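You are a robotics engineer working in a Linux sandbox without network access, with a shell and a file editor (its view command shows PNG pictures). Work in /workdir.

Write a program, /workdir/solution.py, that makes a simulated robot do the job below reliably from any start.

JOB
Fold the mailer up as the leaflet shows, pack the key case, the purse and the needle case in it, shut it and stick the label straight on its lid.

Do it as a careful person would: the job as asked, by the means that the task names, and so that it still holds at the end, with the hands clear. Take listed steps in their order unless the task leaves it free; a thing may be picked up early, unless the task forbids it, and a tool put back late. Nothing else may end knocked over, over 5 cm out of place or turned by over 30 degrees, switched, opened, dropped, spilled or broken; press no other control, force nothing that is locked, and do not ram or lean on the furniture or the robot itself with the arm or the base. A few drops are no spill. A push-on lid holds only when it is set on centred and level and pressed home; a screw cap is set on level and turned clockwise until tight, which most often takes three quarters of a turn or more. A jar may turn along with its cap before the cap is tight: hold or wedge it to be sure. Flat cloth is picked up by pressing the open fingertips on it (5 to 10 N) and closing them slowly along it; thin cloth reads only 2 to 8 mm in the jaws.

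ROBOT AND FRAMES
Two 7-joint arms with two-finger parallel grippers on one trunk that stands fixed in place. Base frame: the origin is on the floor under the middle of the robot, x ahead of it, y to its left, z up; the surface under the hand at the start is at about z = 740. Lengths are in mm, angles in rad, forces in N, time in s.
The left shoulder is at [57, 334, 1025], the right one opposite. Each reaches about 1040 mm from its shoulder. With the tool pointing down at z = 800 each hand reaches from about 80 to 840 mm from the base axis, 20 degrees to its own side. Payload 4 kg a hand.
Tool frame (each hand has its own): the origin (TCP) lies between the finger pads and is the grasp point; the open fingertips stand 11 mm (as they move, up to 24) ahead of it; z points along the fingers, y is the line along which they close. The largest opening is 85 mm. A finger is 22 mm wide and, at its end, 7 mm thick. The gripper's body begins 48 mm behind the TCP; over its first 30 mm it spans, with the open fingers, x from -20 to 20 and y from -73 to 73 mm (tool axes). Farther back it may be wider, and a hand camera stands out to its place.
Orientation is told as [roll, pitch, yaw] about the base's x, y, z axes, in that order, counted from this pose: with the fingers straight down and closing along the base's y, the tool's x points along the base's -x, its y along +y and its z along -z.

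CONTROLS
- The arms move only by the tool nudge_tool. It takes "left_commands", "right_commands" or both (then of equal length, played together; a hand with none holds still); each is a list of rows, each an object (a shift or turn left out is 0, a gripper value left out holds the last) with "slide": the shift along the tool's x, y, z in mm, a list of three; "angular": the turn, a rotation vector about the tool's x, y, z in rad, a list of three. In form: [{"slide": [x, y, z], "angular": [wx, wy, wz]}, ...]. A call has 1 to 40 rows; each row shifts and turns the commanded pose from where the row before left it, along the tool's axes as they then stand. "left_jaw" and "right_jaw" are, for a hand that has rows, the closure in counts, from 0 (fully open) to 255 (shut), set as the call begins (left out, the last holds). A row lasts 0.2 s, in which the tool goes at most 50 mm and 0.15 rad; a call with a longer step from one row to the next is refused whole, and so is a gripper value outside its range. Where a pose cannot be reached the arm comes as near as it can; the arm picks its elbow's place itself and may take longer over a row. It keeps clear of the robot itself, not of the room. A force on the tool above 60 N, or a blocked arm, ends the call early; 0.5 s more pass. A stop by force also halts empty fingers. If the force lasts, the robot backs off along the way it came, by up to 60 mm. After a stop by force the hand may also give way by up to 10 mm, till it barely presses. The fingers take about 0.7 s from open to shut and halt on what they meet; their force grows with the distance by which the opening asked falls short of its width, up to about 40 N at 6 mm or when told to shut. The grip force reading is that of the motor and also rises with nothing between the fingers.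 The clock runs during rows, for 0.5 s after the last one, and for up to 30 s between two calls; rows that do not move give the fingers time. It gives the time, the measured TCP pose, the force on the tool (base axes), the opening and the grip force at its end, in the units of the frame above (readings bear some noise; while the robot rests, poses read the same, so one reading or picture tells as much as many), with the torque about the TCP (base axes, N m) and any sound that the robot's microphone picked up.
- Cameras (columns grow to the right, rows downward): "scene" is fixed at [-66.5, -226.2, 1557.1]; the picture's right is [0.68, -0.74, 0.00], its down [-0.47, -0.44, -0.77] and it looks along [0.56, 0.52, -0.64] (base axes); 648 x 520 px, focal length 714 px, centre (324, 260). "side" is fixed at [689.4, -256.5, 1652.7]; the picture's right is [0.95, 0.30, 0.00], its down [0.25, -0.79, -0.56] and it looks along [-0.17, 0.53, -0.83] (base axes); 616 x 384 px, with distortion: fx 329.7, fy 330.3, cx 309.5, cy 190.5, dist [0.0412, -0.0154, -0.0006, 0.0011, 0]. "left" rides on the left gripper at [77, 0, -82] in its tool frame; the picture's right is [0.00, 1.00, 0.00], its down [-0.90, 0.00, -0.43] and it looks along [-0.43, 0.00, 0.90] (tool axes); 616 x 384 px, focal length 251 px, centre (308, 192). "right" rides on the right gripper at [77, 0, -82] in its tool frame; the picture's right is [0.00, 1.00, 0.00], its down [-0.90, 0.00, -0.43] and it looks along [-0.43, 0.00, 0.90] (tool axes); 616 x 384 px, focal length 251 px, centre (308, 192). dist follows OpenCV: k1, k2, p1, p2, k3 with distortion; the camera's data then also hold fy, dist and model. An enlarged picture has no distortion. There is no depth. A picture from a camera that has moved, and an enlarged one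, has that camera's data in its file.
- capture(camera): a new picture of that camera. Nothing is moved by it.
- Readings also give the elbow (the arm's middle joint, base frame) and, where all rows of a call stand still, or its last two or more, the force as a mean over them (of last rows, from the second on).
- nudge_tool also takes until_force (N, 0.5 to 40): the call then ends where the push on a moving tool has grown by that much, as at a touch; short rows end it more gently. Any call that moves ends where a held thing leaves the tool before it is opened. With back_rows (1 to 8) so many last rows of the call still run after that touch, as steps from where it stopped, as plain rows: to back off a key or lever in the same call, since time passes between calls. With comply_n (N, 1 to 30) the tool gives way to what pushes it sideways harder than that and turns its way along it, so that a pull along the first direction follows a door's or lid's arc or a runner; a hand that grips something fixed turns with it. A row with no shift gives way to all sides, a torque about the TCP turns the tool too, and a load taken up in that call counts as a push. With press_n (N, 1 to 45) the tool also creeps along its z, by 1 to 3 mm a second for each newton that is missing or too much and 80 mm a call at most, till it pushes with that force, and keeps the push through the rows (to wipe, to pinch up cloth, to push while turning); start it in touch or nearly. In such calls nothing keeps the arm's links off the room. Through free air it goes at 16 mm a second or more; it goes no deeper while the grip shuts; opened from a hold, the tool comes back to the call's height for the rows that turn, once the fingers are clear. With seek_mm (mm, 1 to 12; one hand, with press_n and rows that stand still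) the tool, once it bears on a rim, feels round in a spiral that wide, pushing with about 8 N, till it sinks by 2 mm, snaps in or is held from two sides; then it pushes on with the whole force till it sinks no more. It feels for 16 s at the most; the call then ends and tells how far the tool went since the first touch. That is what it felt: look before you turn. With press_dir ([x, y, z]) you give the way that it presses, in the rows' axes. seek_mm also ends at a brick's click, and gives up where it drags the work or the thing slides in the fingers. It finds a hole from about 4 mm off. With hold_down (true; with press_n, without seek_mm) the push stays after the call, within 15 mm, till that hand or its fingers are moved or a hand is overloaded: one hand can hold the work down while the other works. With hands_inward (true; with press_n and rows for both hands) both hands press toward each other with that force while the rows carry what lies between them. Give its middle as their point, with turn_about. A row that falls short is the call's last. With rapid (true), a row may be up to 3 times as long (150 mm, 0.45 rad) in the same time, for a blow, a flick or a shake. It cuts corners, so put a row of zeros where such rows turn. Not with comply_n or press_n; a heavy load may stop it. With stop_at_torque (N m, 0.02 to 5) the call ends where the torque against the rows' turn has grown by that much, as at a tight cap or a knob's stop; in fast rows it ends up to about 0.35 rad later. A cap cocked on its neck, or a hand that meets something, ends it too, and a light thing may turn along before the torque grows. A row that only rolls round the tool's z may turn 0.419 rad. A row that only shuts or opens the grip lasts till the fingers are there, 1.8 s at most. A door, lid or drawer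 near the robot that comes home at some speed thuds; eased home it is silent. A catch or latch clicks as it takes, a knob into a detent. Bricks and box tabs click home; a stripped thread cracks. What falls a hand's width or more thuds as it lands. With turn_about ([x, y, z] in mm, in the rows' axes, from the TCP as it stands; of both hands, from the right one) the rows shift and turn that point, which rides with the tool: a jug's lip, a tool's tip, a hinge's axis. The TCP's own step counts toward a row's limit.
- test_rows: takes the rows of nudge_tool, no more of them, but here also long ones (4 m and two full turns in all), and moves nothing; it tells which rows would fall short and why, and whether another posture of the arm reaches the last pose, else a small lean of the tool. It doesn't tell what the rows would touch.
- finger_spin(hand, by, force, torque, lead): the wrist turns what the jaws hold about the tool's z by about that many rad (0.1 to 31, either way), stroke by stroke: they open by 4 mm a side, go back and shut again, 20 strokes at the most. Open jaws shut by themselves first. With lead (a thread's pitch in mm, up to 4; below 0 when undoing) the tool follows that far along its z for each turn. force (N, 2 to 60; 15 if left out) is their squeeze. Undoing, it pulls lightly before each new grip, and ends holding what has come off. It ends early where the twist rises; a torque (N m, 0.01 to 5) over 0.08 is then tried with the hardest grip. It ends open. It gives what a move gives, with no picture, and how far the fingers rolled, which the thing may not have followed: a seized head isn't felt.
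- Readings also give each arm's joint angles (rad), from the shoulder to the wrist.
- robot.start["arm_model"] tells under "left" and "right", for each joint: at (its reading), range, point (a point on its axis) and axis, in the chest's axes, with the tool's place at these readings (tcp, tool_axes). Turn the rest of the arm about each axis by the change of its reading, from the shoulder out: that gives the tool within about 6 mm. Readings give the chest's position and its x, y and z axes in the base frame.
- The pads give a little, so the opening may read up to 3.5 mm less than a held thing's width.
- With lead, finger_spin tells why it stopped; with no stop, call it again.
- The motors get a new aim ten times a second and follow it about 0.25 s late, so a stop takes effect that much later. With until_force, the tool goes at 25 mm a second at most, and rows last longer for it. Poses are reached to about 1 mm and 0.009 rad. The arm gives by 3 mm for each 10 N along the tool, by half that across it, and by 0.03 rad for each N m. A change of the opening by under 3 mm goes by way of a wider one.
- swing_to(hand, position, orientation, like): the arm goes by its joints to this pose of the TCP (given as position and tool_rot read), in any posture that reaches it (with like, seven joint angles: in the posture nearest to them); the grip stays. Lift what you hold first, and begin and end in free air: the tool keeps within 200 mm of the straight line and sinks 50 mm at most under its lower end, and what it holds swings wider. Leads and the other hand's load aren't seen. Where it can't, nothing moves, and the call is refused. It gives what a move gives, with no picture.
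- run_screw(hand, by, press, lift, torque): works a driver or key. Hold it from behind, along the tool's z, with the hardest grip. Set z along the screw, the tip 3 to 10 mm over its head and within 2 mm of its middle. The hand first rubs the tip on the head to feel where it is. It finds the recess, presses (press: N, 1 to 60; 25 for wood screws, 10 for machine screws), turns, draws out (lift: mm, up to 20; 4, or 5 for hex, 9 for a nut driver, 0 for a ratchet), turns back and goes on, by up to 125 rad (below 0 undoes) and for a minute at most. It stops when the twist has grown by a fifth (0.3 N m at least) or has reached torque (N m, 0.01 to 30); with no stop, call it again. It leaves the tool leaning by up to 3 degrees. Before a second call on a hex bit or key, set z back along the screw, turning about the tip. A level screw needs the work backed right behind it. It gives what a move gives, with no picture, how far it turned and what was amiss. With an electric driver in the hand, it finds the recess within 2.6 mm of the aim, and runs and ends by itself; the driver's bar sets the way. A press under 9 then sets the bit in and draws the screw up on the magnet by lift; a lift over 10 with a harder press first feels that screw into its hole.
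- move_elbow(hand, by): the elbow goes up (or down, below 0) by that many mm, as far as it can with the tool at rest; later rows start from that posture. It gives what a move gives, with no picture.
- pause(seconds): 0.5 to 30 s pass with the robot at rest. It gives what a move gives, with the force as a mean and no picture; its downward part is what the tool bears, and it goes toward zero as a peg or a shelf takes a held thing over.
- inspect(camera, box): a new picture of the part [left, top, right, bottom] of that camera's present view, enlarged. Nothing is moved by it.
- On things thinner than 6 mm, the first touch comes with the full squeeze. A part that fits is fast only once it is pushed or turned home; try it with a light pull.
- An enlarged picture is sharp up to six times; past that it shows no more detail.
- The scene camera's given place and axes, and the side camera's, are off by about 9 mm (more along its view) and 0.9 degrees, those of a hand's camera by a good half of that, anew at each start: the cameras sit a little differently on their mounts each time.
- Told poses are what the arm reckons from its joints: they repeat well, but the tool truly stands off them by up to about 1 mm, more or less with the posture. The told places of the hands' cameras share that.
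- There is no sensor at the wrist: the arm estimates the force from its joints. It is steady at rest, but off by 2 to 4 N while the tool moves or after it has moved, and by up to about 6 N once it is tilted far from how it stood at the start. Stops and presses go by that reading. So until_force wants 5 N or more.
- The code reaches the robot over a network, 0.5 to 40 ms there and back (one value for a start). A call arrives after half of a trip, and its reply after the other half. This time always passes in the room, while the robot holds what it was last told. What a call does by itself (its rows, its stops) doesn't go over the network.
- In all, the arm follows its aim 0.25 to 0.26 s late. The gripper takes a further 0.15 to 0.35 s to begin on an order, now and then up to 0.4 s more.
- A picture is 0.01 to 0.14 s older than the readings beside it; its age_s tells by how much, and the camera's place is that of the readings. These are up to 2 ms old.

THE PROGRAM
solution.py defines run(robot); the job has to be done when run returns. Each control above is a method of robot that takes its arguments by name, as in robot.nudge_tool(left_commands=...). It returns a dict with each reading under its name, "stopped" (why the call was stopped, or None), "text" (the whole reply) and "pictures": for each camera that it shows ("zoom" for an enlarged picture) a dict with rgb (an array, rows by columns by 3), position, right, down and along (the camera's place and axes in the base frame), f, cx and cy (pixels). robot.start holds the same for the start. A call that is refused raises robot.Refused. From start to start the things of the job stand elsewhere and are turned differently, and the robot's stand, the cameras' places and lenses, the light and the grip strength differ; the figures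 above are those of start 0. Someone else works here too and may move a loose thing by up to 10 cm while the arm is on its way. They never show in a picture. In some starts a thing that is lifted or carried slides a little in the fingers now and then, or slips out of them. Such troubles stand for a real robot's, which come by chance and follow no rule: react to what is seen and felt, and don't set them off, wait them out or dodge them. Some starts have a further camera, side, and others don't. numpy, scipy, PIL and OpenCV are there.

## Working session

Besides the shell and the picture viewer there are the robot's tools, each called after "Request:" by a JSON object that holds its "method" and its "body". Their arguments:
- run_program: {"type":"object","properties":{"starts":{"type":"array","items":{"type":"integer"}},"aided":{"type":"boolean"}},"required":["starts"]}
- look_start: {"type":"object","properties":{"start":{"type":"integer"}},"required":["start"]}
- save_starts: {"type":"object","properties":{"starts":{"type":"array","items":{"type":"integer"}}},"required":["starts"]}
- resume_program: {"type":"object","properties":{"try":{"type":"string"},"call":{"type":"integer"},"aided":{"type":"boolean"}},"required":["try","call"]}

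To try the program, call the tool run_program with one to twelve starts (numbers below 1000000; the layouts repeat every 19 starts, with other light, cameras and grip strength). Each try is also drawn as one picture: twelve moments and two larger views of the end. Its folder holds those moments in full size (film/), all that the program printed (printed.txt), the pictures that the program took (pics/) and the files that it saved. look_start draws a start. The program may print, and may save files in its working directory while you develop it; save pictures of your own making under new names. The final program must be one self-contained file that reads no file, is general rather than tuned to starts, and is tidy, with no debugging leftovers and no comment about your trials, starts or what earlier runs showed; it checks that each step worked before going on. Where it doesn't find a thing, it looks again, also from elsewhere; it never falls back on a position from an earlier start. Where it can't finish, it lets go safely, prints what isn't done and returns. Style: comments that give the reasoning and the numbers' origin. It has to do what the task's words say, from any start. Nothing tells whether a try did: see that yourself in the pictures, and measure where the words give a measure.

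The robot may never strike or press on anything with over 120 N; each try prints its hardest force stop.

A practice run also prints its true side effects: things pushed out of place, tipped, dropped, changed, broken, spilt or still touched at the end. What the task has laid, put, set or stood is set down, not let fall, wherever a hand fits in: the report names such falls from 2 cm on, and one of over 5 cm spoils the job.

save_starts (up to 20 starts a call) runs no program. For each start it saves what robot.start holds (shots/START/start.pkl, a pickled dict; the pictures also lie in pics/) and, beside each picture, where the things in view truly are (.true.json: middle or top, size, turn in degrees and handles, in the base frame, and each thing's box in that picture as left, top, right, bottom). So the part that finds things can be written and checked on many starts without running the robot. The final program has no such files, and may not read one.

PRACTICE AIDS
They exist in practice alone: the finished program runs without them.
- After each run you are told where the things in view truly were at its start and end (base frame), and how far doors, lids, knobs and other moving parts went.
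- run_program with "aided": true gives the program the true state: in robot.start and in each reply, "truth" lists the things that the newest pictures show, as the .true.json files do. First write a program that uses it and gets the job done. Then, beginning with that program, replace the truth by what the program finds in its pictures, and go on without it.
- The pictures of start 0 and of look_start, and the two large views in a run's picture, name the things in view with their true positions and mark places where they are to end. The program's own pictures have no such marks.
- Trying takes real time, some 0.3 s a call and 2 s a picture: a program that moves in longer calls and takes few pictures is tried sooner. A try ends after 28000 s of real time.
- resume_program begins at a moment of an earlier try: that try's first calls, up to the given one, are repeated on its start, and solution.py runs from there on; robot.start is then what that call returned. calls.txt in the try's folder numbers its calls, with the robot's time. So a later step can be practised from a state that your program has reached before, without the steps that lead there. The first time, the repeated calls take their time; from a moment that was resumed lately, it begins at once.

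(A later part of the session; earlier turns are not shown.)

```bash
cd /workdir && sed -n 330,620p src/f_job.py; cat dev/tail.py
```

```text
        self.hold('right', (205, 10, -8, 25, 0, 180), 85)
        for attempt in attempts('the back wall would not stay up'):
            self.go('left', [(u, 275, 230, 0, -8, 90), (u, 275, 160, 0, -3, 90), (u, 275, 40, 0, 0, 90),
                             (u, 230, 35, 0, 12, 90), (u, 200, 35, 0, 20, 90)], 0)
            self.go('left', [(u, 170, 40, 0, 26, 90), (u, 140, 45, 0, 30, 90), push(75)], speed=80)
            self.go('left', [push(a) for a in (85, 95, 105, 115, 125, 133, 140, 147, 153 + 3 * attempt)], speed=50, loaded=True)
            self.arms.wait(8)
            self.go('left', [push(a) for a in (130, 115, 100, 85, 75)] + [(u, 160, 60, 0, 5, 90)], speed=100)
            self.go('left', [(u, 180, 230, 0, 0, 90)])
            if self.measure('left', 'back', 40, 110, place=2, lid=3, flap=5) > 75:
                break
        self.let_go()
        self.go('left', [(-220, 180, 240, 0, 0, 90)])

    def ear(self, side, end):
        m, s, e, name = self.mailer, SIDE[side], END[end], f'{side} {end} ear'

        def push(fold):
            part = np.clip((fold - 30) / 70, 0, 1) if end == 'back' else 0
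            hold = (s * (48 - 15 * part), -10 - 10 * part if end == 'back' else 0, CAMERA_FRONT[side])
            return above(touching(*on_panel({end: m.angles[end], name: fold}, name, s * (95 + 44), e * (61.4 + 17)), hold), 9)
        for attempt in attempts(f'the {name} would not stay in'):
            start, top = min(m.angles[name], 50), 150 + 3 * attempt
            first = push(start) + vec(0, e * 20, 0, 0, 0, 0)
            away = first + vec(s * 45, 0, 45, 0, 0, 0)
            self.go(side, [raised(away, 100), away, first], 0)
            self.go(side, [push(fold) for fold in np.r_[np.arange(start, top, 12), top]], speed=60, loaded=True)
            self.arms.wait(7)
            self.go(side, [push(fold) for fold in (125, 105, 85, 65)] + [push(65) + vec(s * 70, 0, 50, 0, 0, 0)], speed=100)
            if self.measure(side, name, -14, 120, place=1, **{end: 4}) > 75:
                break

    def ears(self):
        for side in HANDS:
            if self.holder:
                self.let_go()
            self.park(side, CAMERA_FRONT[side])
            self.park(OTHER[side], HOLD_IN[OTHER[side]][5])
            self.hold(OTHER[side], HOLD_IN[OTHER[side]])
            for end in ('back', 'front'):
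                self.ear(side, end)
        for end in END:
            self.true_wall(end)

    def true_wall(self, end):
        """Sets a wall upright, within the 8 degrees that its crease holds by friction; else its ears bar the side walls."""
        e = END[end]

        def push(a):
            return touching(*on_panel({end: a}, end, 76, e * (61.4 + 48)), (52, 22 if e > 0 else -6, CAMERA_FRONT['right']))
        away = push(62) + vec(70, 0, 30, 0, 0, 0)
        self.go('right', [away, push(62)])
        self.go('right', [push(80), push(89)], speed=40, loaded=True, wait=1)
        self.go('right', [push(62), away], speed=150)
        self.mailer.angles[end] = 87.0

    def side_wall(self, side):
        m, s = self.mailer, SIDE[side]
        outer, top, inner = (f'{side} {name}' for name in ('outer', 'top', 'inner'))
        self.park(side, 90)
        self.go(side, [(s * 230, 0, 100, 0, 0, 90)], 0)
        self.look(side, place=3)
        for _ in attempts(f'the {side} wall would not come up'):
            self.go(side, [(s * 255, 0, 60, 0, 0, 90)], 0)
            self.prise(side, inner, (s * 242, 0), (-s, 0), 72, (0, 0, 90), 50)
            enter = hook_path(s, [(150, 1.8), (134, 2.2)])
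            self.go(side, [raised(enter[0], 30), enter[0]], 70, speed=100)
            self.go(side, [enter[1]] + hook_path(s, [(130, 10), (128, 20), (126, 35)]), speed=50, loaded=True)
            self.go(side, hook_path(s, [(112, 45), (100, 58), (100, 70), (100, 80), (100, 89)]), speed=60, loaded=True, wait=10)
            self.go(side, hook_path(s, [(100, 75), (100, 60), (105, 40), (165, 33), (200, 20)]), speed=120)
            m.angles[inner] = 15.0
            if self.measure(side, outer, 0, 80, **{inner: 5}) > 20:
                break
        self.roll(side)
        self.lock(side)
        m.angles.update({outer: 90.0, top: 93.0, inner: 87.0, f'{side} front ear': 90.0, f'{side} back ear': 90.0})

    def roll(self, side):
        """Raises the strip again and curls the inner wall over the ears, between the fingers."""
        s = SIDE[side]

        def under(radius, angle, lean=50):
            return finger_at(round_side_crease(s, radius, angle), 55, leaning(s * lean, 0), (-s, 0, 0))
        self.go(side, [under(155, min(self.mailer.angles[f'{side} outer'] - 6, 27), 45), under(110, 33)], 55)
        self.go(side, [under(105, a) for a in (45, 60, 75, 88)], speed=70, loaded=True)
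        self.go(side, [roll_pose(s, curl, 55) for curl in (*range(45, 116, 10), 123, 130)], speed=40, spin_rate=25, loaded=True)
        for curl, opening in ((141, 42), (153, 30), (168, 18), (180, 12)):
            self.go(side, [roll_pose(s, curl, opening)], opening, speed=12, spin_rate=10, loaded=True, wait=1)

    def lock(self, side):
        """The palm presses the fold down while the fingers steer the tabs into their slots."""
        arms, s = self.arms, SIDE[side]
        fold, seat = vec(s * 94, 0, 74), np.r_[s * 94, 5, 20, leaning(0, 30)]
        arms.heard.clear()
        self.go(side, [seat], speed=30, spin_rate=15, loaded=True)
        arms.press(side, 6)
        self.go(side, [swung(self.where(side), fold, (0, -s * 7, 0))], spin_rate=7, wait=1, loaded=True)
        arms.press(side, 45, wait=8)
        arms.press(side, 45, wait=4, jaws={side: 19})
        self.go(side, [swung(raised(self.where(side), 14), fold, (0, s * 5, 0))], 24, speed=40)
        self.go(side, [raised(seat, 100)], speed=120)
        if not any('click' in sound for sound in arms.heard):
            raise Failed(f'the {side} wall did not lock')

    def slide(self):
        """The holding hand takes the half-made box farther out, where the left one has room to lean back."""
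        m, arms = self.mailer, self.arms
        shift = self.packing.centre - m.centre
        arms.press('right', 32, path=[arms.aim['right'] + np.r_[shift, 0, 0, 0]], speed=50)
        m.centre += shift
        self.let_go()
        self.hold('right', HOLD_IN['right'])

    def side_walls(self):
        self.side_wall('right')
        self.let_go()
        self.park('left', 90)
        self.park('right', HOLD_IN['right'][5])
        self.hold('right', HOLD_IN['right'])
        self.slide()
        self.side_wall('left')
        self.let_go()
        self.park('right')

    # ------------------------------------------------------------ shutting

    def wings(self):
        """Both hands turn the wings in and lower the lid by them till the side walls keep them there."""
        m, arms = self.mailer, self.arms
        back = m.angles['back']
        tilt = back + m.angles['lid'] - 90
        grip = {hand: wing_pose(hand, back, tilt, 0) for hand in HANDS}
        for hand in HANDS:
            self.park(hand, grip[hand][5])
        self.both({hand: [p + vec(SIDE[hand] * 80, 0, 60, 0, 0, 0), raised(p, 50), p] for hand, p in grip.items()},
                  jaws=dict(left=60, right=60))
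        self.both({hand: [p] for hand, p in grip.items()}, jaws=dict(left=0, right=0), wait=4)
        if min(map(arms.width, HANDS)) < 1.2:
            raise Failed('a wing was not caught')
        self.both({hand: [wing_pose(hand, back, tilt, fold) for fold in range(12, 97, 12)] for hand in HANDS}, loaded=True)
        slide = m.local(self.shutting.centre)
        self.both({hand: [wing_pose(hand, back, part * 50, 96) + np.r_[part * slide, 0, 0, 0]
                          for part in np.linspace(0.1, 1, 10)] for hand in HANDS}, loaded=True, speed=60, spin_rate=20)
        m.centre += m.way(slide)
        arms.wait(6)
        at = {hand: m.into(arms.aim[hand]) for hand in HANDS}
        self.both({hand: [p] for hand, p in at.items()}, jaws=dict(left=24, right=24), wait=3)
        self.both({hand: [backed(p, 21)] for hand, p in at.items()}, speed=100)
        self.both({hand: [backed(p, 21) + vec(SIDE[hand] * out, 0, up, 0, 0, 0) for out, up in ((110, 0), (170, 110))]
                   for hand, p in at.items()}, speed=150)
        arms.swing('left', m.out((-240, -10, 220, -10, 0, 90)))
        self.park('right', 0)
        m.angles.update({'lid': 36.0, 'left wing': 87.0, 'right wing': 87.0})
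        self.go('left', [(-130, -50, 240, -15, -15, 90)], 85)
        self.measure('left', 'lid', 10, 60, place=8, back=2, flap=4)

    def shut(self):
        m, arms = self.mailer, self.arms
        self.hold('right', (99.5, 0, 65, 25, 0, 0), 70, newtons=20, over=40)
        self.look('left', back=1, lid=3, flap=3)
        back, flap = m.angles['back'], m.angles['flap']
        tilt = m.angles['lid'] + back - 90
        # A push on the face of an uncreased flap only shuts the lid, so it is first driven by its edge.
        legs = [(np.interp(fold, (flap, 45, 115), (tilt, 48, 52)), fold) for fold in np.linspace(flap, 115, 12)]
        path = [flap_pose(back, tilt, fold, tilt + fold < 125) for tilt, fold in legs]
        self.go('left', [backed(path[0], 25) + vec(-120, 0, 10, 0, 0, 0), backed(path[0], 25)], 0)
        self.go('left', path, speed=40, loaded=True)
        arms.wait(6)
        self.go('left', [flap_pose(back, 50, fold, False) for fold in (100, 85, 70, 55, 40)], speed=60, loaded=True)
        self.go('left', [(-15, -70, 215, 0, -15, 90)], SPAN)
        if self.measure('left', 'flap', 0, 100, lid=4) < 45:
            raise Failed('the flap would not fold')
        legs = [(22, 60), (32, 60), (42, 62), (47, 70), (49, 80), (49, 90), (49, 100), (49, 108), (49, 115),
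                (55, 115), (60, 114), (65, 112), (70, 108)]
        self.go('left', [raised(tuck_pose(back, *legs[0]), 40)])
        self.go('left', [tuck_pose(back, *leg) for leg in legs], speed=35, loaded=True)
        self.go('left', [lid_pose(back, *leg) for leg in ((75, 70, 6), (82, 78, 3), (88, 80, 0))], speed=25, loaded=True)
        arms.press('left', 10, wait=20)
        self.go('left', [raised(self.where('left'), 40), (-160, 0, 170, -10, 0, 180)])
        self.let_go()
        self.park('right')
        self.go('left', [(-30, -50, 200, 0, -15, 90)], 85)
        m.angles.update(front=88.0, back=90.0, flap=88.0)
        if self.measure('left', 'lid', 30, 100, place=3) < 85:
            raise Failed('the lid did not stay shut')

    # ------------------------------------------------------------ the label

    def find_label_again(self):
        """The left hand looks down on the feeder from beside it, where it can stay while the right one peels."""
        for attempt in attempts('the label was not found', 4):
            was = self.label
            self.arms.go({'left': [vec(min(was.centre[0], 700) - 20, was.centre[1] + 110, TABLE + 210 + 40 * attempt, -12, 12, 90)]},
                         jaws={'left': 85})
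            view = self.view('left')
            self.label = find_label([view], grid_round(was.centre, 220, 2.0)) or was
            if fit_label(self.label, [view]) > 0.6 and np.hypot(*(self.label.centre - was.centre)[:2]) < 30:
                return

    def peel(self):
        """Takes the label off its feeder; gives the angle between the hand and the label's side."""
        arms = self.arms
        for _ in attempts('the label would not come off'):
            self.find_label_again()
            askew = self.room.label_heading(self.label, self.mailer)
            at = lambda roll, v=0, z=0: self.label.out(label_pose(roll, askew) + vec(0, v, z, 0, 0, 0))
            ready = raised(backed(at(PITCH), 70), 60)
            arms.go({'right': [np.r_[arms.aim['right'][:5], ready[5]]]})
            arms.go({'right': [raised(ready, 50), ready]}, jaws={'right': 28})
            was = self.label.centre.copy()
            if fit_label(self.label, [self.view('left')], loose=3) < 0.5 or np.hypot(*(self.label.centre - was)[:2]) > 8:
                continue
            arms.go({'right': [backed(at(PITCH), 35)]})
            arms.go({'right': [at(PITCH)]}, speed=40, wait=2)
            arms.go({'right': [at(PITCH)]}, jaws={'right': 0}, wait=5, loaded=True)
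            # Bent up by 60 degrees, a corner peels at 5 N, well under the 15 N that shift the feeder.
            arms.go({'right': [at(roll) for roll in np.linspace(PITCH, 60, 5)]}, speed=20, spin_rate=25, loaded=True)
            arms.go({'right': [at(60, -5, 9)]}, speed=8, loaded=True)
            arms.go({'right': [at(55, -30, 70)]}, speed=60)
            if fit_label(Place(*self.label.centre[:2], self.label.yaw, self.label.centre[2]), [self.view('left')], loose=1) < 0.5:
                return askew

    def stick(self, askew):
        m, arms = self.mailer, self.arms
        # The leaflet has the label a little right of the middle, clear of the print on the lid.
        spot = Place(*m.point((20, 0, 0))[:2], m.yaw, TABLE + 72)

        def lay(roll, slope, up=0):
            return spot.out(label_pose(roll, askew) + vec(0, 61 * (1 - cosd(slope)), 61 * sind(slope) + up, 0, 0, 0))

        def tap(u, v, up):
            return spot.out((u, v, up, 0, 0, 90))
        self.go('left', [(-120, 60, 230, 0, 0, 90)], 85)
        arms.go({'right': [lay(15, 28, 70), lay(0, 28, 15)]}, speed=150)
        self.view('left')
        arms.go({'right': [lay(*leg) for leg in ((0, 28), (0, 22), (8, 16), (16, 10), (24, 5), (30, 0))]},
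                speed=15, spin_rate=15, loaded=True, wait=1)
        arms.go({'left': [tap(0, 28, 90), tap(0, 28, 4)]}, jaws={'left': 0})
        arms.press('left', 8, hold_down=True)
        arms.go({'right': [lay(36, 0, 2)]}, jaws={'right': 6}, wait=3, loaded=True)
        arms.go({'right': [backed(lay(36, 0, 2), 25)]}, speed=25)
        arms.go({'right': [backed(lay(36, 0, 2), 120) + vec(0, -150, 60, 0, 0, 0)]})
        arms.go({'left': [tap(0, 28, 20)]})
        for u, v in ((0, 0), (-31, 31), (31, 31), (31, 0), (-31, 0), (0, -31), (-31, -31), (31, -31)):
            arms.go({'left': [tap(u, v, 12), tap(u, v, 1)]}, speed=100)
            arms.press('left', 10, wait=5)
            arms.go({'left': [tap(u, v, 12)]}, speed=100)
        self.go('left', [(-10, -50, 200, 0, -15, 90)], 85)
        view = self.view('left')
        fit_mailer(m, [view], {'place': 2})
        spot.centre[2] = TABLE + 71
        if fit_label(spot, [view], slack=1) < 0.6 or abs(wrap(spot.yaw - m.yaw)) > 5:
            raise Failed('the label does not lie straight on the lid')

    def label_lid(self):
        self.stick(self.peel())

    # ------------------------------------------------------------ the whole

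    def steps(self):
        return [('find the things', self.survey), ('make room', self.make_room),
                ('fold the front wall', self.front_wall), ('fold the back wall', self.back_wall),
                ('fold the ears', self.ears), ('fold and lock the side walls', self.side_walls),
                ('pack the three things', self.pack_all), ('turn the wings in', self.wings),
                ('shut the lid', self.shut), ('stick the label on', self.label_lid)]

    def withdraw(self):
        """Sets down what is carried, opens both hands and lifts them clear."""
        arms = self.arms
        if self.carried:
            self.set_down(np.r_[arms.aim['left'][:2], TABLE, arms.aim['left'][3:]])
        for hand in HANDS:
            here = arms.aim[hand] = arms.pose(hand)
            arms.move({hand: [here]}, jaws={hand: max(arms.width(hand), 24)}, wait=3)
            arms.move({hand: [backed(here, 40), raised(backed(here, 40), max(0, TABLE + 200 - here[2]))]}, speed=80)


def run(robot):
    job = Job(robot)
    steps = job.steps()
    for number, (_, step) in enumerate(steps):
        try:
            step()
        except (Failed, robot.Refused) as reason:
            print(f'Stopped: {reason}. Not done: ' + '; '.join(name for name, _ in steps[number:]) + '.')
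            job.withdraw()
            return
    print('The mailer is folded, packed, shut and labelled.')


# =========================================================================== development harness
import pickle, time, traceback, base64
np.set_printoptions(precision=1, suppress=True, linewidth=200)
TRUE = {n: 'mailer ' + {'front': 'front wall', 'back': 'back wall', 'flap': 'tuck flap'}.get(n, n.replace('outer', 'outer wall').replace('inner', 'inner wall').replace('top', 'wall top').replace('wing', 'lid wing')) for n in PANELS if n != 'bottom'}
LIM = np.array([3.05, 2.2, 3.05, 2.53, 3.05, 2.03, 3.05])
LOG = open('log.txt', 'w', buffering=1)
def log(*a): print(*a, file=LOG)
short = lambda n: ''.join(w[0] for w in n.split()) if ' ' in n else n


class Spy:
    def __init__(s, robot, n=0):
        s._r, s.start, s.Refused, s.n, s.T, s.new, s.t, s.trace = robot, robot.start, robot.Refused, n, {}, {}, 0, []
        s.take(robot.start)

    def take(s, r):
        t = r.get('truth') or []
        s.new = {x['name']: x for x in (t['things'] if isinstance(t, dict) else t)}
        s.T.update(s.new)

    def __getattr__(s, name):
        def call(**k):
            s.n += 1
            try: r = getattr(s._r, name)(**k)
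            except s.Refused as e:
                log('  #%d REFUSED %s' % (s.n, str(e)[:300])); raise
            if name in ('capture', 'inspect'): s.take(r)
            s.t = r.get('t', s.t)
            if name != 'capture' and 'left_position' in r:
                s.trace.append((s.n, name, {a: b for a, b in r.items() if a not in ('pictures', 'truth')}, {a: b for a, b in k.items() if 'commands' not in a}))
                for h in HANDS:
                    q = np.array(r[h + '_joint angles'])
                    if (h + '_commands' in k) and ((LIM - np.abs(q)).min() < 0.02 or q[3] < 0.05): log('  #%d limit %s %s' % (s.n, h, np.round(q, 2).tolist()))
                if r['stopped'] and 'as much as was asked' not in r['stopped']: log('  #%d STOP %s' % (s.n, r['stopped'][:110]))
                for l in r['text'].split('\n'):
                    if 'short by' in l or re.search('click|thud|crack|sound', l): log('  #%d %s' % (s.n, l[:200]))
            return r
        return call


def true_mailer(T):
    P, Q = [], []
    for n, (par, pt, way, _) in PANELS.items():
        if par == 'bottom' and TRUE[n] in T: P.append(pt); Q.append(T[TRUE[n]]['pivot'][:2])
    if 'mailer' in T: P.append((0, 0)); Q.append(T['mailer']['centre'][:2])
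    if len(P) < 2: return None
    P, Q = np.array(P, float), np.array(Q); p, q = P - P.mean(0), Q - Q.mean(0)
    a = np.degrees(np.arctan2((p[:, 0] * q[:, 1] - p[:, 1] * q[:, 0]).sum(), (p * q).sum()))
    if 'mailer' in T and len(P) < 4: a = T['mailer']['yaw']
    m = Mailer(*(Q.mean(0) - turn_z(a)[:2, :2] @ P.mean(0)), a)
    m.angles = {n: T[k]['now'] for n, k in TRUE.items() if k in T}
    return m


class Dev(Job):
    FALLBACK = True

    def __init__(s, robot):
        super().__init__(robot); s.spy = robot; s.records = []; s.tag = ''

    def view(s, hand):
        v = super().view(hand); m = s.mailer
        s.records.append(dict(n=s.spy.n, hand=hand, tag=s.tag, w=s.arms.width(hand), mount=v.camera.mount.copy(), table=v.camera.table, truth=s.spy.new,
                              belief=m and (*m.centre[:2], m.yaw, dict(m.angles)), poses={h: s.arms.pose(h) for h in HANDS}, widths={h: s.arms.width(h) for h in HANDS}))
        return v

    def report(s, what, names=(), fallback=True):
        m, t = s.mailer, true_mailer(s.spy.new)
        s.records[-1].update(what=what, after=(*m.centre[:2], m.yaw, dict(m.angles)))
        if t is None:
            return log('#%d t%.0f %s %s' % (s.spy.n, s.spy.t, s.tag, what[0]), m.centre[:2], '%.1f' % m.yaw, *['%s=%.0f' % (short(n), m.angles[n]) for n in names])
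        d = t.local(m.centre)[:2]; dy = wrap(m.yaw - t.yaw)
        off = {n: m.angles[n] - a for n, a in t.angles.items()}
        bad = np.hypot(*d) > 3.5 or abs(dy) > 2 or any(abs(off.get(n, 0)) > 8 for n in names)
        log('#%d t%.0f %s %s at %s %.0f err %s %.1f' % (s.spy.n, s.spy.t, s.tag, what[0], t.centre[:2].round().astype(int), t.yaw, d, dy),
            *['%s=%.0f(%.0f)' % (short(n), m.angles[n], t.angles.get(n, np.nan)) for n in names], '|',
            *['%s %.0f(%.0f)' % (short(n), m.angles[n], t.angles[n]) for n, o in off.items() if abs(o) > 6 and n not in names],
            *(['tilt', s.spy.new['mailer']['tilt']] if s.spy.new.get('mailer', {}).get('tilt') else []), '<<< BAD' if bad else '')
        if bad and s.FALLBACK and fallback:
            m.centre, m.yaw = t.centre, t.yaw; m.angles.update(t.angles)

    def look(s, *a, **k):
        super().look(*a, **k); s.report(('look', a, k), [n for n in k if n in PANELS])

    def measure(s, hand, name, *a, **k):
        super().measure(hand, name, *a, **k); s.report(('measure', (hand, name, *a), k), [name] + [n for n in k if n in PANELS]); return s.mailer.angles[name]

    def find_blank_again(s):
        super().find_blank_again(); s.report(('blank',))

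    def things(s, what, names):
        for n in names:
            p, t = s.label if n == 'label' else s.items[n], s.spy.new.get(n)
            if t: log('#%d t%.0f %s %s true %s %s tilt %s err %s %.0f' % (s.spy.n, s.spy.t, what, n, t['centre'], t['yaw'], t['tilt'], p.centre[:2] - t['centre'][:2], wrap(p.yaw - t['yaw'], 180)))

    def survey(s):
        super().survey(); s.spy.new = s.spy.T; s.report(('survey',)); s.things('survey', [*ITEMS, 'label'])
        log('edge', s.room.edge, 'mounts', *[c.mount for c in s.cameras.values()])

    def drag(s, path):
        log('drag to', path[-1].centre[:2], '%.0f' % path[-1].yaw, 'B', s.packing.centre[:2], 'C', s.shutting.centre[:2]); super().drag(path)

    def pick(s, name):
        super().pick(name); s.things('picked w%.1f' % s.arms.width('left'), [name])

    def find_label_again(s):
        super().find_label_again(); s.things('again', ['label'])

    def pack(s, name, *a):
        super().pack(name, *a); t = s.spy.new.get(name)
        if t: log('packed', name, s.mailer.local(vec(*t['centre'])), 'yaw', wrap(t['yaw'] - s.mailer.yaw, 180), 'tilt', t['tilt'])

    def stick(s, *a):
        s.things('peeled', ['label']); log('askew', a)
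        try: super().stick(*a)
        finally:
            t, m = s.spy.new.get('label'), true_mailer(s.spy.new)
            if t and m: log('label on lid', m.local(vec(*t['centre'])), 'yaw %.1f' % wrap(t['yaw'] - m.yaw), 'tilt', t['tilt'], t['foot_top_z'])

    def state(s):
        d = {k: v for k, v in vars(s).items() if k not in ('arms', 'spy', 'records')}
        flat = lambda o: ('@', type(o).__name__, {k: flat(v) for k, v in vars(o).items()}) if type(o).__name__ in ('Camera', 'Mailer', 'Place', 'Room') else {k: flat(v) for k, v in o.items()} if isinstance(o, dict) else o
        return dict(job=flat(d), aim=s.arms.aim, n=s.spy.n)

    def restore(s, state):
        def build(o):
            if isinstance(o, tuple) and len(o) == 3 and isinstance(o[0], str) and o[0] == '@':
                x = object.__new__(globals()[o[1]]); vars(x).update({k: build(v) for k, v in o[2].items()}); return x
            return {k: build(v) for k, v in o.items()} if isinstance(o, dict) else o
        vars(s).update(build(state['job'])); s.arms.aim = state['aim']; s.spy.n = state['n']


def _tagged(name):
    def f(s, *a, **k):
        was, s.tag = s.tag, name + ''.join('_' + x for x in a if isinstance(x, str)).replace(' ', '_')
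        try: return getattr(Job, name)(s, *a, **k)
        finally: s.tag = was
    return f
for _n in ('ear', 'side_wall', 'raise_lid', 'peel'): setattr(Dev, _n, _tagged(_n))


def dev_run(robot, until=None, state=None, first=None, extra=None, cls=None):
    import zlib
    spy = Spy(robot); job = (cls or Dev)(spy); t0 = time.time()
    steps = job.steps(); names = [f.__name__ for _, f in steps]
    if state: job.restore(pickle.loads(zlib.decompress(base64.b64decode(state))))
    try:
        for (_, step), name in list(zip(steps, names))[names.index(first) if first else 0:]:
            if name == until: break
            job.tag = name
            open('state_%s.txt' % name, 'wb').write(base64.b64encode(zlib.compress(pickle.dumps(job.state()))))
            log('== %s #%d t%.0f real %.0f' % (name, spy.n, spy.t, time.time() - t0))
            step()
        if extra: extra(job)
        print('OK t%.0f real %.0f' % (spy.t, time.time() - t0)); log('OK t%.0f real %.0f' % (spy.t, time.time() - t0))
    except (Failed, robot.Refused) as e:
        print('FAILED in', job.tag, e); log('FAILED #%d t%.0f' % (spy.n, spy.t), job.tag, e, [l.split(', in ')[1].split()[0] + ':' + re.search(r'line (\d+)', l)[1] for l in traceback.format_tb(e.__traceback__) if ', in ' in l][1:])
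        for c in ('scene', *HANDS): spy.capture(camera=c)
        log({short(n): spy.T[k]['now'] for n, k in TRUE.items() if k in spy.T})
        job.withdraw()
    except Exception:
        log(traceback.format_exc()); print(traceback.format_exc()[-400:])
    finally:
        pickle.dump(job.records, open('records.pkl', 'wb')); pickle.dump(spy.trace, open('trace.pkl', 'wb'))
```

```bash
cd /workdir && for s in 0 12; do echo "=== $s"; cat runs/063_start$s/log.txt; done; cat dev/build.sh; ls runs/063_start0
```

```text
=== 0
== survey #0 t0 real 0
#10 t11 survey survey at [414 255] -94 err [0.3 0.2] -0.2 | 
#10 t11 survey key case true [347.0, 651.0, 748.0] -139.0 tilt 0 err [1. 1.] -1
#10 t11 survey purse true [629.0, 473.0, 749.0] 101.0 tilt 0 err [-5. -9.] -9
#10 t11 survey needle case true [630.0, 591.0, 748.0] -43.0 tilt 0 err [ -2. -11.] -5
#10 t11 survey label true [679.0, -31.0, 815.0] -53.0 tilt 0 err [-3.  3.] -1
edge 256.0 mounts [ 3.3 -5.3  6.5 -0.1  0.3  0.5] [-6.5 -0.5 -1.1  0.3  0.   0.3]
== make_room #10 t11 real 23
#14 t18 make_room blank at [414 255] -94 err [ 2.8 -0.2] -0.0 | 
#21 t31 picked w52.0 purse true [629.0, 473.0, 749.0] 101.0 tilt 0 err [ 1.5 -1. ] 1
#29 t43 make_room blank at [414 255] -94 err [ 2.8 -0. ] -0.0 | 
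drag to [447. 261.] -94 B [500. 235.] C [600. 235.]
  #33 STOP stopped in row 3 (left hand): the held thing left the tool; the commanded pose is now the measured one
#38 t55 make_room blank at [439 259] -94 err [ 2.1 -0.3] 0.0 | 
drag to [447. 261.] -94 B [500. 235.] C [600. 235.]
  #42 STOP stopped in row 3 (left hand): the held thing left the tool; the commanded pose is now the measured one
#47 t68 make_room blank at [445 261] -94 err [ 2.9 -0.2] 0.1 | 
== front_wall #47 t68 real 135
#53 t77 front_wall look at [446 263] -94 err [ 3.3 -0.5] -0.1 | 
  #54 limit left [0.07, 0.54, -0.1, 2.52, 0.59, 0.09, -0.68]
#60 t91 front_wall measure at [453 265] -94 err [ 2.8 -1.1] -0.1 front=9(9) | 
#67 t110 front_wall measure at [453 265] -94 err [ 3.2 -0.8] -0.1 front=84(84) lfe=-6(-5) rfe=-6(-5) | 
== back_wall #69 t113 real 273
#75 t122 raise_lid look at [452 266] -94 err [2.3 0.8] 0.0 | 
#83 t136 raise_lid measure at [452 266] -94 err [1.5 1.5] -0.1 flap=15(15) | 
#102 t187 raise_lid measure at [454 268] -95 err [ 1.4 -0.3] 0.3 back=49(53) lid=6(1) flap=0(9) | <<< BAD
#114 t216 back_wall measure at [453 268] -94 err [ 1.7 -0.2] -0.7 back=85(84) lid=1(1) flap=9(9) | rbe 0(-8) 
== ears #117 t220 real 644
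#129 t254 ear_left_back measure at [454 269] -94 err [0.2 0.2] 0.2 lbe=84(87) back=80(80) | rbe 0(-8) 
#135 t271 ear_left_front measure at [455 270] -94 err [0.6 0.9] -0.0 lfe=72(87) front=82(80) | rbe 0(-8) <<< BAD
#149 t305 ear_right_back measure at [455 269] -94 err [-0.8  0.3] -0.4 rbe=85(88) back=79(79) | 
#155 t324 ear_right_front measure at [455 269] -94 err [-0.3 -0.7] -0.4 rfe=87(88) front=80(80) | 
== side_walls #161 t336 real 936
#166 t346 side_wall_right look at [455 269] -94 err [-1.8 -0.4] -0.2 | 
#174 t362 side_wall_right measure at [456 270] -94 err [-1.8 -0.1] -0.3 ri=13(14) | 
#180 t376 side_wall_right measure at [456 270] -94 err [-1.7 -0.4] -0.1 ro=43(nan) ri=13(16) | 
FAILED #194 t401 side_walls the right wall did not lock ['side_walls:1405', 'f:1716', 'side_wall:1365', 'lock:1393']
{'front': 84.5, 'back': 84.8, 'lid': 0.6, 'flap': 8.8, 'lo': 0.1, 'lt': 0.0, 'li': -0.0, 'lfe': 86.6, 'lbe': 86.6, 'lw': -1.2, 'ro': 0.0, 'rt': 37.3, 'ri': 75.1, 'rfe': 87.3, 'rbe': 87.8, 'rw': 0.3}
  #199 STOP stopped in row 3 (left hand): the held thing left the tool; the commanded pose is now the measured one
=== 12
== survey #0 t0 real 0
#10 t11 survey survey at [516 251] -89 err [-0.6  0.5] 0.0 | 
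#10 t11 survey key case true [454.0, 633.0, 748.0] 70.0 tilt 0 err [-2.  3.] -4
#10 t11 survey purse true [682.0, 603.0, 749.0] 159.0 tilt 0 err [-2. -3.] -9
#10 t11 survey needle case true [645.0, 478.0, 748.0] 106.0 tilt 0 err [-5. -6.] -2
#10 t11 survey label true [651.0, 0.0, 815.0] -75.0 tilt 0 err [1. 0.] -3
edge 356.0 mounts [-2.3 -0.3  2.2 -0.2  0.1  0.2] [-0.4 -4.1  3.1  0.1  0.  -0.2]
== make_room #10 t11 real 23
#14 t18 make_room blank at [516 251] -89 err [-1.3  0.1] 0.0 | 
#21 t29 picked w40.1 needle case true [645.0, 478.0, 748.0] 106.0 tilt 0 err [0.  0.5] 0
#29 t42 make_room blank at [516 251] -89 err [-1.   0.3] 0.0 | 
drag to [453. 309.] -90 B [510. 235.] C [600. 235.]
  #33 STOP stopped in row 3 (left hand): the held thing left the tool; the commanded pose is now the measured one
#38 t57 make_room blank at [468 286] -91 err [-0.8  0.3] 0.0 | 
drag to [453. 309.] -90 B [510. 235.] C [600. 235.]
  #42 STOP stopped in row 3 (left hand): the held thing left the tool; the commanded pose is now the measured one
#47 t70 make_room blank at [460 297] -92 err [-1.   0.2] 0.1 | 
drag to [453. 309.] -90 B [510. 235.] C [600. 235.]
  #51 STOP stopped in row 3 (left hand): the held thing left the tool; the commanded pose is now the measured one
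#56 t83 make_room blank at [458 301] -92 err [-1.2  0.1] 0.1 | 
drag to [453. 309.] -90 B [510. 235.] C [600. 235.]
  #60 STOP stopped in row 3 (left hand): the held thing left the tool; the commanded pose is now the measured one
#65 t96 make_room blank at [457 302] -92 err [-0.9  0.2] 0.1 | 
drag to [453. 309.] -90 B [510. 235.] C [600. 235.]
  #69 STOP stopped in row 3 (left hand): the held thing left the tool; the commanded pose is now the measured one
#74 t110 make_room blank at [456 303] -91 err [-0.9  0. ] 0.0 | 
== front_wall #74 t110 real 228
#80 t120 front_wall look at [458 305] -91 err [-1.5 -0.1] -0.4 | 
#87 t133 front_wall measure at [464 307] -92 err [-1.8  0.7] -0.4 front=11(10) | 
#94 t152 front_wall measure at [464 307] -92 err [-2.   1.4] 0.1 front=84(84) lfe=-8(-7) rfe=-7(-7) | 
== back_wall #96 t156 real 372
#102 t165 raise_lid look at [465 309] -92 err [-1.4  2.3] 0.3 | 
#110 t178 raise_lid measure at [465 310] -92 err [-1.8  3.1] -0.1 flap=18(16) | <<< BAD
#129 t229 raise_lid measure at [466 311] -92 err [-0.  -0.7] -0.1 back=52(54) lid=2(1) flap=8(10) | 
#141 t258 back_wall measure at [464 312] -92 err [-1.5 -0.9] 0.7 back=84(84) lid=2(1) flap=8(10) | rbe 0(-8) 
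  #142 STOP stopped in row 2 (right hand): the held thing left the tool; the commanded pose is now the measured one
== ears #145 t264 real 708
#157 t298 ear_left_back measure at [465 313] -91 err [-0.9  0.1] 0.1 lbe=82(84) back=82(80) | rbe 0(-8) 
#163 t315 ear_left_front measure at [466 314] -92 err [-0.9 -0.1] 0.0 lfe=81(86) front=83(80) | rbe 0(-8) 
#177 t351 ear_right_back measure at [465 313] -91 err [-0.3 -0.3] 0.0 rbe=88(88) back=80(79) | 
#183 t369 ear_right_front measure at [465 313] -91 err [-0.6  0.4] -0.1 rfe=89(88) front=81(80) | 
== side_walls #189 t382 real 983
#196 t401 side_wall_right look at [466 313] -91 err [-1.2  2.3] -0.5 | 
#204 t416 side_wall_right measure at [466 314] -91 err [-0.4  1.4] -0.1 ri=16(15) | 
#210 t430 side_wall_right measure at [466 314] -91 err [-0.4  1.2] 0.1 ro=40(nan) ri=18(17) | 
  #216 STOP stopped in row 4 (right hand): the held thing left the tool; the commanded pose is now the measured one
  #218 STOP stopped in row 3 (right hand): the held thing left the tool; the commanded pose is now the measured one
  #220 STOP stopped in row 4 (right hand): the held thing left the tool; the commanded pose is now the measured one
  #225 heard: click, click
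  #234 REFUSED it found no way there; nothing moved
FAILED #234 t470 side_walls it found no way there; nothing moved ['side_walls:1408', 'park:1033', 'swing:215', 'call:1604', 'call:67', '_answer:53']
{'front': 85.5, 'back': 85.1, 'lid': 0.6, 'flap': 9.3, 'lo': 0.0, 'lt': -0.1, 'li': 0.0, 'lfe': 86.2, 'lbe': 83.8, 'lw': 0.3, 'ro': 0.0, 'rt': 1.3, 'ri': 17.4, 'rfe': 87.7, 'rbe': 88.4, 'rw': 0.3}
#!/bin/bash
# build.sh final | build.sh 'dev_run arguments' [state file]   (extra code on tmp/extra.py if EXTRA=1)
cd /workdir
if [ "$1" = final ]; then cat src/*.py > solution.py; else
cat src/*.py dev/tail.py > solution.py
[ -n "$EXTRA" ] && cat tmp/extra.py >> solution.py
if [ -n "$2" ]; then echo "STATE='$(cat $2)'" >> solution.py; else echo "STATE=None" >> solution.py; fi
printf "\ndef run(robot):\n    dev_run(robot, state=STATE, $1)\n" >> solution.py; fi
python -m py_compile solution.py && wc -l solution.py
calls.txt
film
film.png
log.txt
pics
printed.txt
records.pkl
solution.py
state_back_wall.txt
state_ears.txt
state_front_wall.txt
state_make_room.txt
state_side_walls.txt
state_survey.txt
trace.pkl
```

```bash
cd /workdir && for s in 7 9 15 17; do echo "=== $s"; cat runs/063_start$s/log.txt | cut -c1-170; done
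```

```text
=== 7
== survey #0 t0 real 0
#10 t11 survey survey at [446 264] 30 err [ 1.6 -2.3] 0.4 | 
#10 t11 survey key case true [495.0, 624.0, 748.0] -154.0 tilt 0 err [-3.  0.] -4
#10 t11 survey purse true [650.0, 711.0, 749.0] 152.0 tilt 0 err [-6. -3.] -2
#10 t11 survey needle case true [645.0, 597.0, 748.0] -52.0 tilt 0 err [-9.  3.] -10
#10 t11 survey label true [583.0, -4.0, 815.0] -73.0 tilt 0 err [1. 0.] -5
edge 300.0 mounts [ 0.3 -4.1  0.7  0.4  0.   0.2] [-2.4  3.3  4.5  0.1 -0.3  0.1]
== make_room #10 t11 real 23
#14 t18 make_room blank at [446 264] 30 err [-0.9  0.8] 0.3 | 
#24 t33 picked w47.7 key case true [523.0, 705.0, 748.0] -162.0 tilt 0 err [-1.5  2.5] 0
#32 t43 make_room blank at [446 264] 30 err [-0.6  0.8] 0.4 | 
drag to [434.7 265.9] -9 B [510. 235.] C [600. 235.]
#40 t60 make_room blank at [445 264] 30 err [-0.9  0.8] 0.4 | 
drag to [433.1 266.3] -9 B [510. 235.] C [600. 235.]
#48 t75 make_room blank at [444 264] 30 err [-0.6  0.8] 0.3 | 
drag to [432.7 266.5] -9 B [510. 235.] C [600. 235.]
#56 t90 make_room blank at [442 265] 29 err [-0.8  0.9] 0.4 | 
drag to [431. 267.] -9 B [510. 235.] C [600. 235.]
#64 t105 make_room blank at [440 265] 29 err [-0.3  1. ] 0.2 | 
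drag to [429.7 267.2] -10 B [510. 235.] C [600. 235.]
#72 t120 make_room blank at [439 266] 29 err [-0.9  0.9] 0.3 | 
drag to [428.9 267.5] -10 B [510. 235.] C [600. 235.]
#80 t136 make_room blank at [438 266] 28 err [-0.7  0.5] 0.4 | 
drag to [428.1 267.6] -10 B [510. 235.] C [600. 235.]
#88 t151 make_room blank at [437 266] 28 err [-0.1  1. ] 0.2 | 
drag to [427.5 268.2] -10 B [510. 235.] C [600. 235.]
#96 t166 make_room blank at [437 266] 28 err [-0.4  1.1] 0.6 | 
drag to [427.  268.4] -10 B [510. 235.] C [600. 235.]
#104 t182 make_room blank at [436 267] 28 err [-0.3  1. ] 0.3 | 
drag to [426.5 268.5] -10 B [510. 235.] C [600. 235.]
  #108 STOP stopped in row 3 (left hand): the held thing left the tool; the commanded pose is now the measured one
#113 t198 make_room blank at [435 267] 28 err [-0.4  1.1] 0.4 | 
drag to [425.3 268.6] -11 B [510. 235.] C [600. 235.]
#121 t212 make_room blank at [434 267] 27 err [-0.7  0.7] 0.6 | 
drag to [424.6 268.7] -11 B [510. 235.] C [600. 235.]
#129 t227 make_room blank at [433 267] 27 err [-0.8  1.2] 0.4 | 
drag to [423.5 269. ] -11 B [510. 235.] C [600. 235.]
  #133 STOP stopped in row 3 (left hand): the held thing left the tool; the commanded pose is now the measured one
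FAILED #135 t240 make_room the blank could not be brought to a clear place ['make_room:1062', 'attempts:21']
{'front': 0.1, 'back': -0.0, 'lid': -0.0, 'flap': -0.0, 'lo': 0.0, 'lt': -0.0, 'li': -0.0, 'lfe': 0.0, 'lbe': 0.0, 'ro': 0.0, 'rt': -0.0, 'ri': -0.0, 'rfe': 0.0, 'rbe': 0
=== 9
== survey #0 t0 real 0
#10 t11 survey survey at [527 213] -120 err [-0.2  0.7] 0.1 | 
#10 t11 survey key case true [479.0, 590.0, 748.0] 115.0 tilt 0 err [-3. -2.] 1
#10 t11 survey purse true [714.0, 549.0, 749.0] -86.0 tilt 0 err [-2. -5.] -2
#10 t11 survey needle case true [615.0, 547.0, 748.0] -40.0 tilt 0 err [ 1. -7.] -4
#10 t11 survey label true [695.0, -71.0, 815.0] -91.0 tilt 0 err [ 1. -1.] 1
edge 356.0 mounts [-2.5  5.3  2.   0.2 -0.3 -0.7] [ 1.6  1.8  2.2 -0.   0.1 -0. ]
== make_room #10 t11 real 20
#14 t18 make_room blank at [527 213] -120 err [-0.4  0.1] 0.1 | 
#24 t39 picked w47.7 key case true [418.0, 633.0, 748.0] 116.0 tilt 0 err [0.5 2.5] 0
#32 t50 make_room blank at [527 213] -120 err [-0.  0.] 0.1 | 
drag to [453. 261.] -90 B [510. 235.] C [600. 235.]
  #36 STOP stopped in row 3 (left hand): the held thing left the tool; the commanded pose is now the measured one
#41 t65 make_room blank at [477 246] -113 err [-0.6  0.1] 0.2 | 
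drag to [453. 261.] -90 B [510. 235.] C [600. 235.]
#49 t78 make_room blank at [471 251] -112 err [-0.5 -0.1] -0.0 | 
drag to [453. 261.] -90 B [510. 235.] C [600. 235.]
#57 t90 make_room blank at [468 252] -111 err [-0.7  0.1] -0.1 | 
drag to [453. 261.] -90 B [510. 235.] C [600. 235.]
#65 t104 make_room blank at [467 254] -111 err [-0.6  0.1] -0.0 | 
drag to [453. 261.] -90 B [510. 235.] C [600. 235.]
#73 t117 make_room blank at [466 254] -111 err [-0.5  0. ] 0.1 | 
drag to [453. 261.] -90 B [510. 235.] C [600. 235.]
  #77 STOP stopped in row 3 (left hand): the held thing left the tool; the commanded pose is now the measured one
#82 t132 make_room blank at [465 255] -111 err [-0.6  0.1] 0.1 | 
drag to [453. 261.] -90 B [510. 235.] C [600. 235.]
  #86 STOP stopped in row 3 (left hand): the held thing left the tool; the commanded pose is now the measured one
#91 t146 make_room blank at [464 255] -111 err [-0.7 -0.2] -0.0 | 
drag to [453. 261.] -90 B [510. 235.] C [600. 235.]
#99 t161 make_room blank at [462 256] -111 err [-0.3  0.2] -0.1 | 
drag to [453. 261.] -90 B [510. 235.] C [600. 235.]
#107 t175 make_room blank at [461 256] -111 err [-0.5 -0.1] 0.2 | 
drag to [453. 261.] -90 B [510. 235.] C [600. 235.]
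  #111 STOP stopped in row 3 (left hand): the held thing left the tool; the commanded pose is now the measured one
#116 t189 make_room blank at [460 256] -111 err [-0.9 -0. ] 0.3 | 
drag to [453. 261.] -90 B [510. 235.] C [600. 235.]
  #120 STOP stopped in row 3 (left hand): the held thing left the tool; the commanded pose is now the measured one
#125 t204 make_room blank at [459 256] -111 err [-0.7 -0. ] 0.0 | 
drag to [453. 261.] -90 B [510. 235.] C [600. 235.]
#133 t218 make_room blank at [458 256] -110 err [-0.5  0. ] -0.2 | 
drag to [453. 261.] -90 B [510. 235.] C [600. 235.]
FAILED #138 t229 make_room the blank could not be brought to a clear place ['make_room:1062', 'attempts:21']
{'front': 0.3, 'back': -0.0, 'lid': 0.0, 'lo': 0.0, 'lt': -0.0, 'li': 0.0, 'lfe': 0.4, 'lbe': 0.4, 'lw': 0.1, 'ro': 0.1, 'rt': -0.1, 'ri': 0.0, 'rfe': 0.0, 'rbe': 0.0, 'r
=== 15
== survey #0 t0 real 0
#10 t11 survey survey at [600 301] -117 err [-0.9  0.3] -0.1 | 
#10 t11 survey key case true [540.0, 553.0, 748.0] -113.0 tilt 0 err [ 0. -5.] 7
#10 t11 survey purse true [680.0, 652.0, 749.0] 77.0 tilt 0 err [-4. -4.] 1
#10 t11 survey needle case true [791.0, 423.0, 748.0] -6.0 tilt 0 err [-7. -7.] 4
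#10 t11 survey label true [757.0, -6.0, 815.0] -103.0 tilt 0 err [ 3. -2.] 1
edge 404.0 mounts [ 3.7  0.3 -0.4  0.5 -0.2  0.1] [-1.8  0.9 -4.3 -0.1 -0.1  0. ]
== make_room #10 t11 real 22
#14 t17 make_room blank at [600 301] -117 err [-1.5  0.7] -0.2 | 
#21 t28 picked w47.9 key case true [540.0, 553.0, 748.0] -113.0 tilt 0 err [0.5 1.5] 1
#29 t38 make_room blank at [600 301] -117 err [-1.7  0.5] -0.2 | 
drag to [459. 273.] -94 B [510. 235.] C [600. 235.]
#37 t52 make_room blank at [481 285] -105 err [-1.8  1.1] -0.2 | 
drag to [459. 273.] -94 B [510. 235.] C [600. 235.]
  #41 STOP stopped in row 3 (left hand): the held thing left the tool; the commanded pose is now the measured one
#46 t64 make_room blank at [464 276] -102 err [-1.3  0.7] -0.2 | 
drag to [459. 273.] -94 B [510. 235.] C [600. 235.]
  #50 STOP stopped in row 3 (left hand): the held thing left the tool; the commanded pose is now the measured one
#55 t76 make_room blank at [459 274] -101 err [-1.1  0.7] -0.2 | 
drag to [459. 273.] -94 B [510. 235.] C [600. 235.]
  #59 STOP stopped in row 2 (left hand): the held thing left the tool; the commanded pose is now the measured one
#64 t88 make_room blank at [458 274] -101 err [-1.5  0.7] -0.1 | 
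drag to [459. 273.] -94 B [510. 235.] C [600. 235.]
  #68 STOP stopped in row 3 (left hand): the held thing left the tool; the commanded pose is now the measured one
#73 t101 make_room blank at [458 274] -101 err [-1.4  0.5] 0.0 | 
drag to [459. 273.] -94 B [510. 235.] C [600. 235.]
  #77 STOP stopped in row 3 (left hand): the held thing left the tool; the commanded pose is now the measured one
#82 t114 make_room blank at [458 273] -100 err [-1.6  0.6] -0.2 | 
drag to [459. 273.] -94 B [510. 235.] C [600. 235.]
  #86 STOP stopped in row 3 (left hand): the held thing left the tool; the commanded pose is now the measured one
#91 t126 make_room blank at [457 273] -100 err [-1.5  0.8] -0.1 | 
drag to [459. 273.] -94 B [510. 235.] C [600. 235.]
#99 t138 make_room blank at [457 273] -100 err [-1.5  1.1] -0.0 | 
drag to [459. 273.] -94 B [510. 235.] C [600. 235.]
  #103 STOP stopped in row 3 (left hand): the held thing left the tool; the commanded pose is now the measured one
#108 t151 make_room blank at [457 273] -100 err [-1.4  0.5] -0.0 | 
drag to [459. 273.] -94 B [510. 235.] C [600. 235.]
#116 t162 make_room blank at [456 272] -100 err [-1.7  1.1] -0.1 | 
drag to [459. 273.] -94 B [510. 235.] C [600. 235.]
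#124 t174 make_room blank at [456 272] -100 err [-1.4  0.9] -0.3 | 
drag to [459. 273.] -94 B [510. 235.] C [600. 235.]
  #128 STOP stopped in row 3 (left hand): the held thing left the tool; the commanded pose is now the measured one
#133 t186 make_room blank at [456 272] -100 err [-1.2  0.7] 0.0 | 
drag to [459. 273.] -94 B [510. 235.] C [600. 235.]
  #137 STOP stopped in row 3 (left hand): the held thing left the tool; the commanded pose is now the measured one
FAILED #139 t195 make_room the blank could not be brought to a clear place ['make_room:1062', 'attempts:21']
{'front': 0.6, 'back': 0.0, 'lid': -0.0, 'lo': 0.0, 'lt': -0.0, 'li': 0.0, 'lfe': 0.6, 'lbe': 0.6, 'lw': 0.3, 'ro': 0.0, 'rt': -0.1, 'ri': 0.0, 'rfe': 0.5, 'rbe': 0.4, 'r
=== 17
== survey #0 t0 real 0
#10 t12 survey survey at [446 377] -64 err [ 1.1 -1.2] 0.3 | 
#10 t12 survey key case true [597.0, 661.0, 748.0] 165.0 tilt 0 err [-5. -5.] -3
#10 t12 survey purse true [318.0, 679.0, 749.0] -95.0 tilt 0 err [-2. -3.] -1
#10 t12 survey needle case true [421.0, 746.0, 748.0] 82.0 tilt 0 err [-1. -6.] 0
#10 t12 survey label true [606.0, 61.0, 815.0] -65.0 tilt 0 err [-2. -1.] -1
edge 252.0 mounts [ 4.  -3.5 -5.4 -0.3  0.1 -0.5] [ 2.2 -1.8 -2.   0.4 -0.1 -0.7]
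== make_room #10 t12 real 23
#14 t18 make_room blank at [446 377] -64 err [ 0.5 -1.8] 0.2 | 
drag to [435. 345.] -106 B [495. 255.] C [600. 290.]
  #18 STOP stopped in row 3 (left hand): the held thing left the tool; the commanded pose is now the measured one
#23 t34 make_room blank at [447 362] -67 err [ 0.8 -1.6] -0.4 | 
drag to [435. 345.] -106 B [495. 255.] C [600. 290.]
#31 t49 make_room blank at [440 357] -70 err [ 1.1 -2.2] 0.4 | 
drag to [435. 345.] -106 B [495. 255.] C [600. 290.]
  #35 STOP stopped in row 3 (left hand): the held thing left the tool; the commanded pose is now the measured one
#40 t64 make_room blank at [440 357] -70 err [ 1.3 -2. ] 0.2 | 
drag to [435. 345.] -106 B [495. 255.] C [600. 290.]
  #44 STOP stopped in row 3 (left hand): the held thing left the tool; the commanded pose is now the measured one
#49 t80 make_room blank at [440 357] -70 err [ 1.2 -2.2] 0.1 | 
drag to [435. 345.] -106 B [495. 255.] C [600. 290.]
  #53 STOP stopped in row 3 (left hand): the held thing left the tool; the commanded pose is now the measured one
#58 t95 make_room blank at [441 357] -70 err [ 1.1 -2.1] -0.1 | 
drag to [435. 345.] -106 B [495. 255.] C [600. 290.]
  #62 STOP stopped in row 3 (left hand): the held thing left the tool; the commanded pose is now the measured one
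#67 t110 make_room blank at [441 356] -70 err [ 0.5 -2.4] -0.2 | 
drag to [435. 345.] -106 B [495. 255.] C [600. 290.]
  #71 STOP stopped in row 3 (left hand): the held thing left the tool; the commanded pose is now the measured one
#76 t126 make_room blank at [441 356] -70 err [ 0.7 -2.1] -0.3 | 
drag to [435. 345.] -106 B [495. 255.] C [600. 290.]
  #80 STOP stopped in row 3 (left hand): the held thing left the tool; the commanded pose is now the measured one
#85 t141 make_room blank at [441 356] -70 err [ 0.5 -2. ] -0.4 | 
drag to [435. 345.] -106 B [495. 255.] C [600. 290.]
  #89 STOP stopped in row 3 (left hand): the held thing left the tool; the commanded pose is now the measured one
#94 t156 make_room blank at [441 357] -71 err [ 0.8 -2.3] 0.5 | 
drag to [435. 345.] -106 B [495. 255.] C [600. 290.]
  #98 STOP stopped in row 3 (left hand): the held thing left the tool; the commanded pose is now the measured one
#103 t172 make_room blank at [441 357] -71 err [ 1.3 -2.2] 0.3 | 
drag to [435. 345.] -106 B [495. 255.] C [600. 290.]
  #107 STOP stopped in row 3 (left hand): the held thing left the tool; the commanded pose is now the measured one
#112 t187 make_room blank at [441 357] -71 err [ 1.4 -1.8] 0.3 | 
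drag to [435. 345.] -106 B [495. 255.] C [600. 290.]
  #116 STOP stopped in row 3 (left hand): the held thing left the tool; the commanded pose is now the measured one
#121 t202 make_room blank at [441 356] -71 err [ 0.6 -2.1] 0.2 | 
drag to [435. 345.] -106 B [495. 255.] C [600. 290.]
  #125 STOP stopped in row 3 (left hand): the held thing left the tool; the commanded pose is now the measured one
#130 t218 make_room blank at [441 356] -71 err [ 0.9 -1.8] -0.1 | 
drag to [435. 345.] -106 B [495. 255.] C [600. 290.]
  #134 STOP stopped in row 3 (left hand): the held thing left the tool; the commanded pose is now the measured one
FAILED #136 t230 make_room the blank could not be brought to a clear place ['make_room:1062', 'attempts:21']
{'front': 0.2, 'back': 0.0, 'lid': 0.0, 'lo': 0.1, 'lt': -0.1, 'li': 0.0, 'lfe': 0.3, 'lbe': 0.4, 'lw': 0.0, 'ro': 0.1, 'rt': -0.1, 'rfe': 0.3, 'rbe': 0.4, 'rw': 0.2}
```

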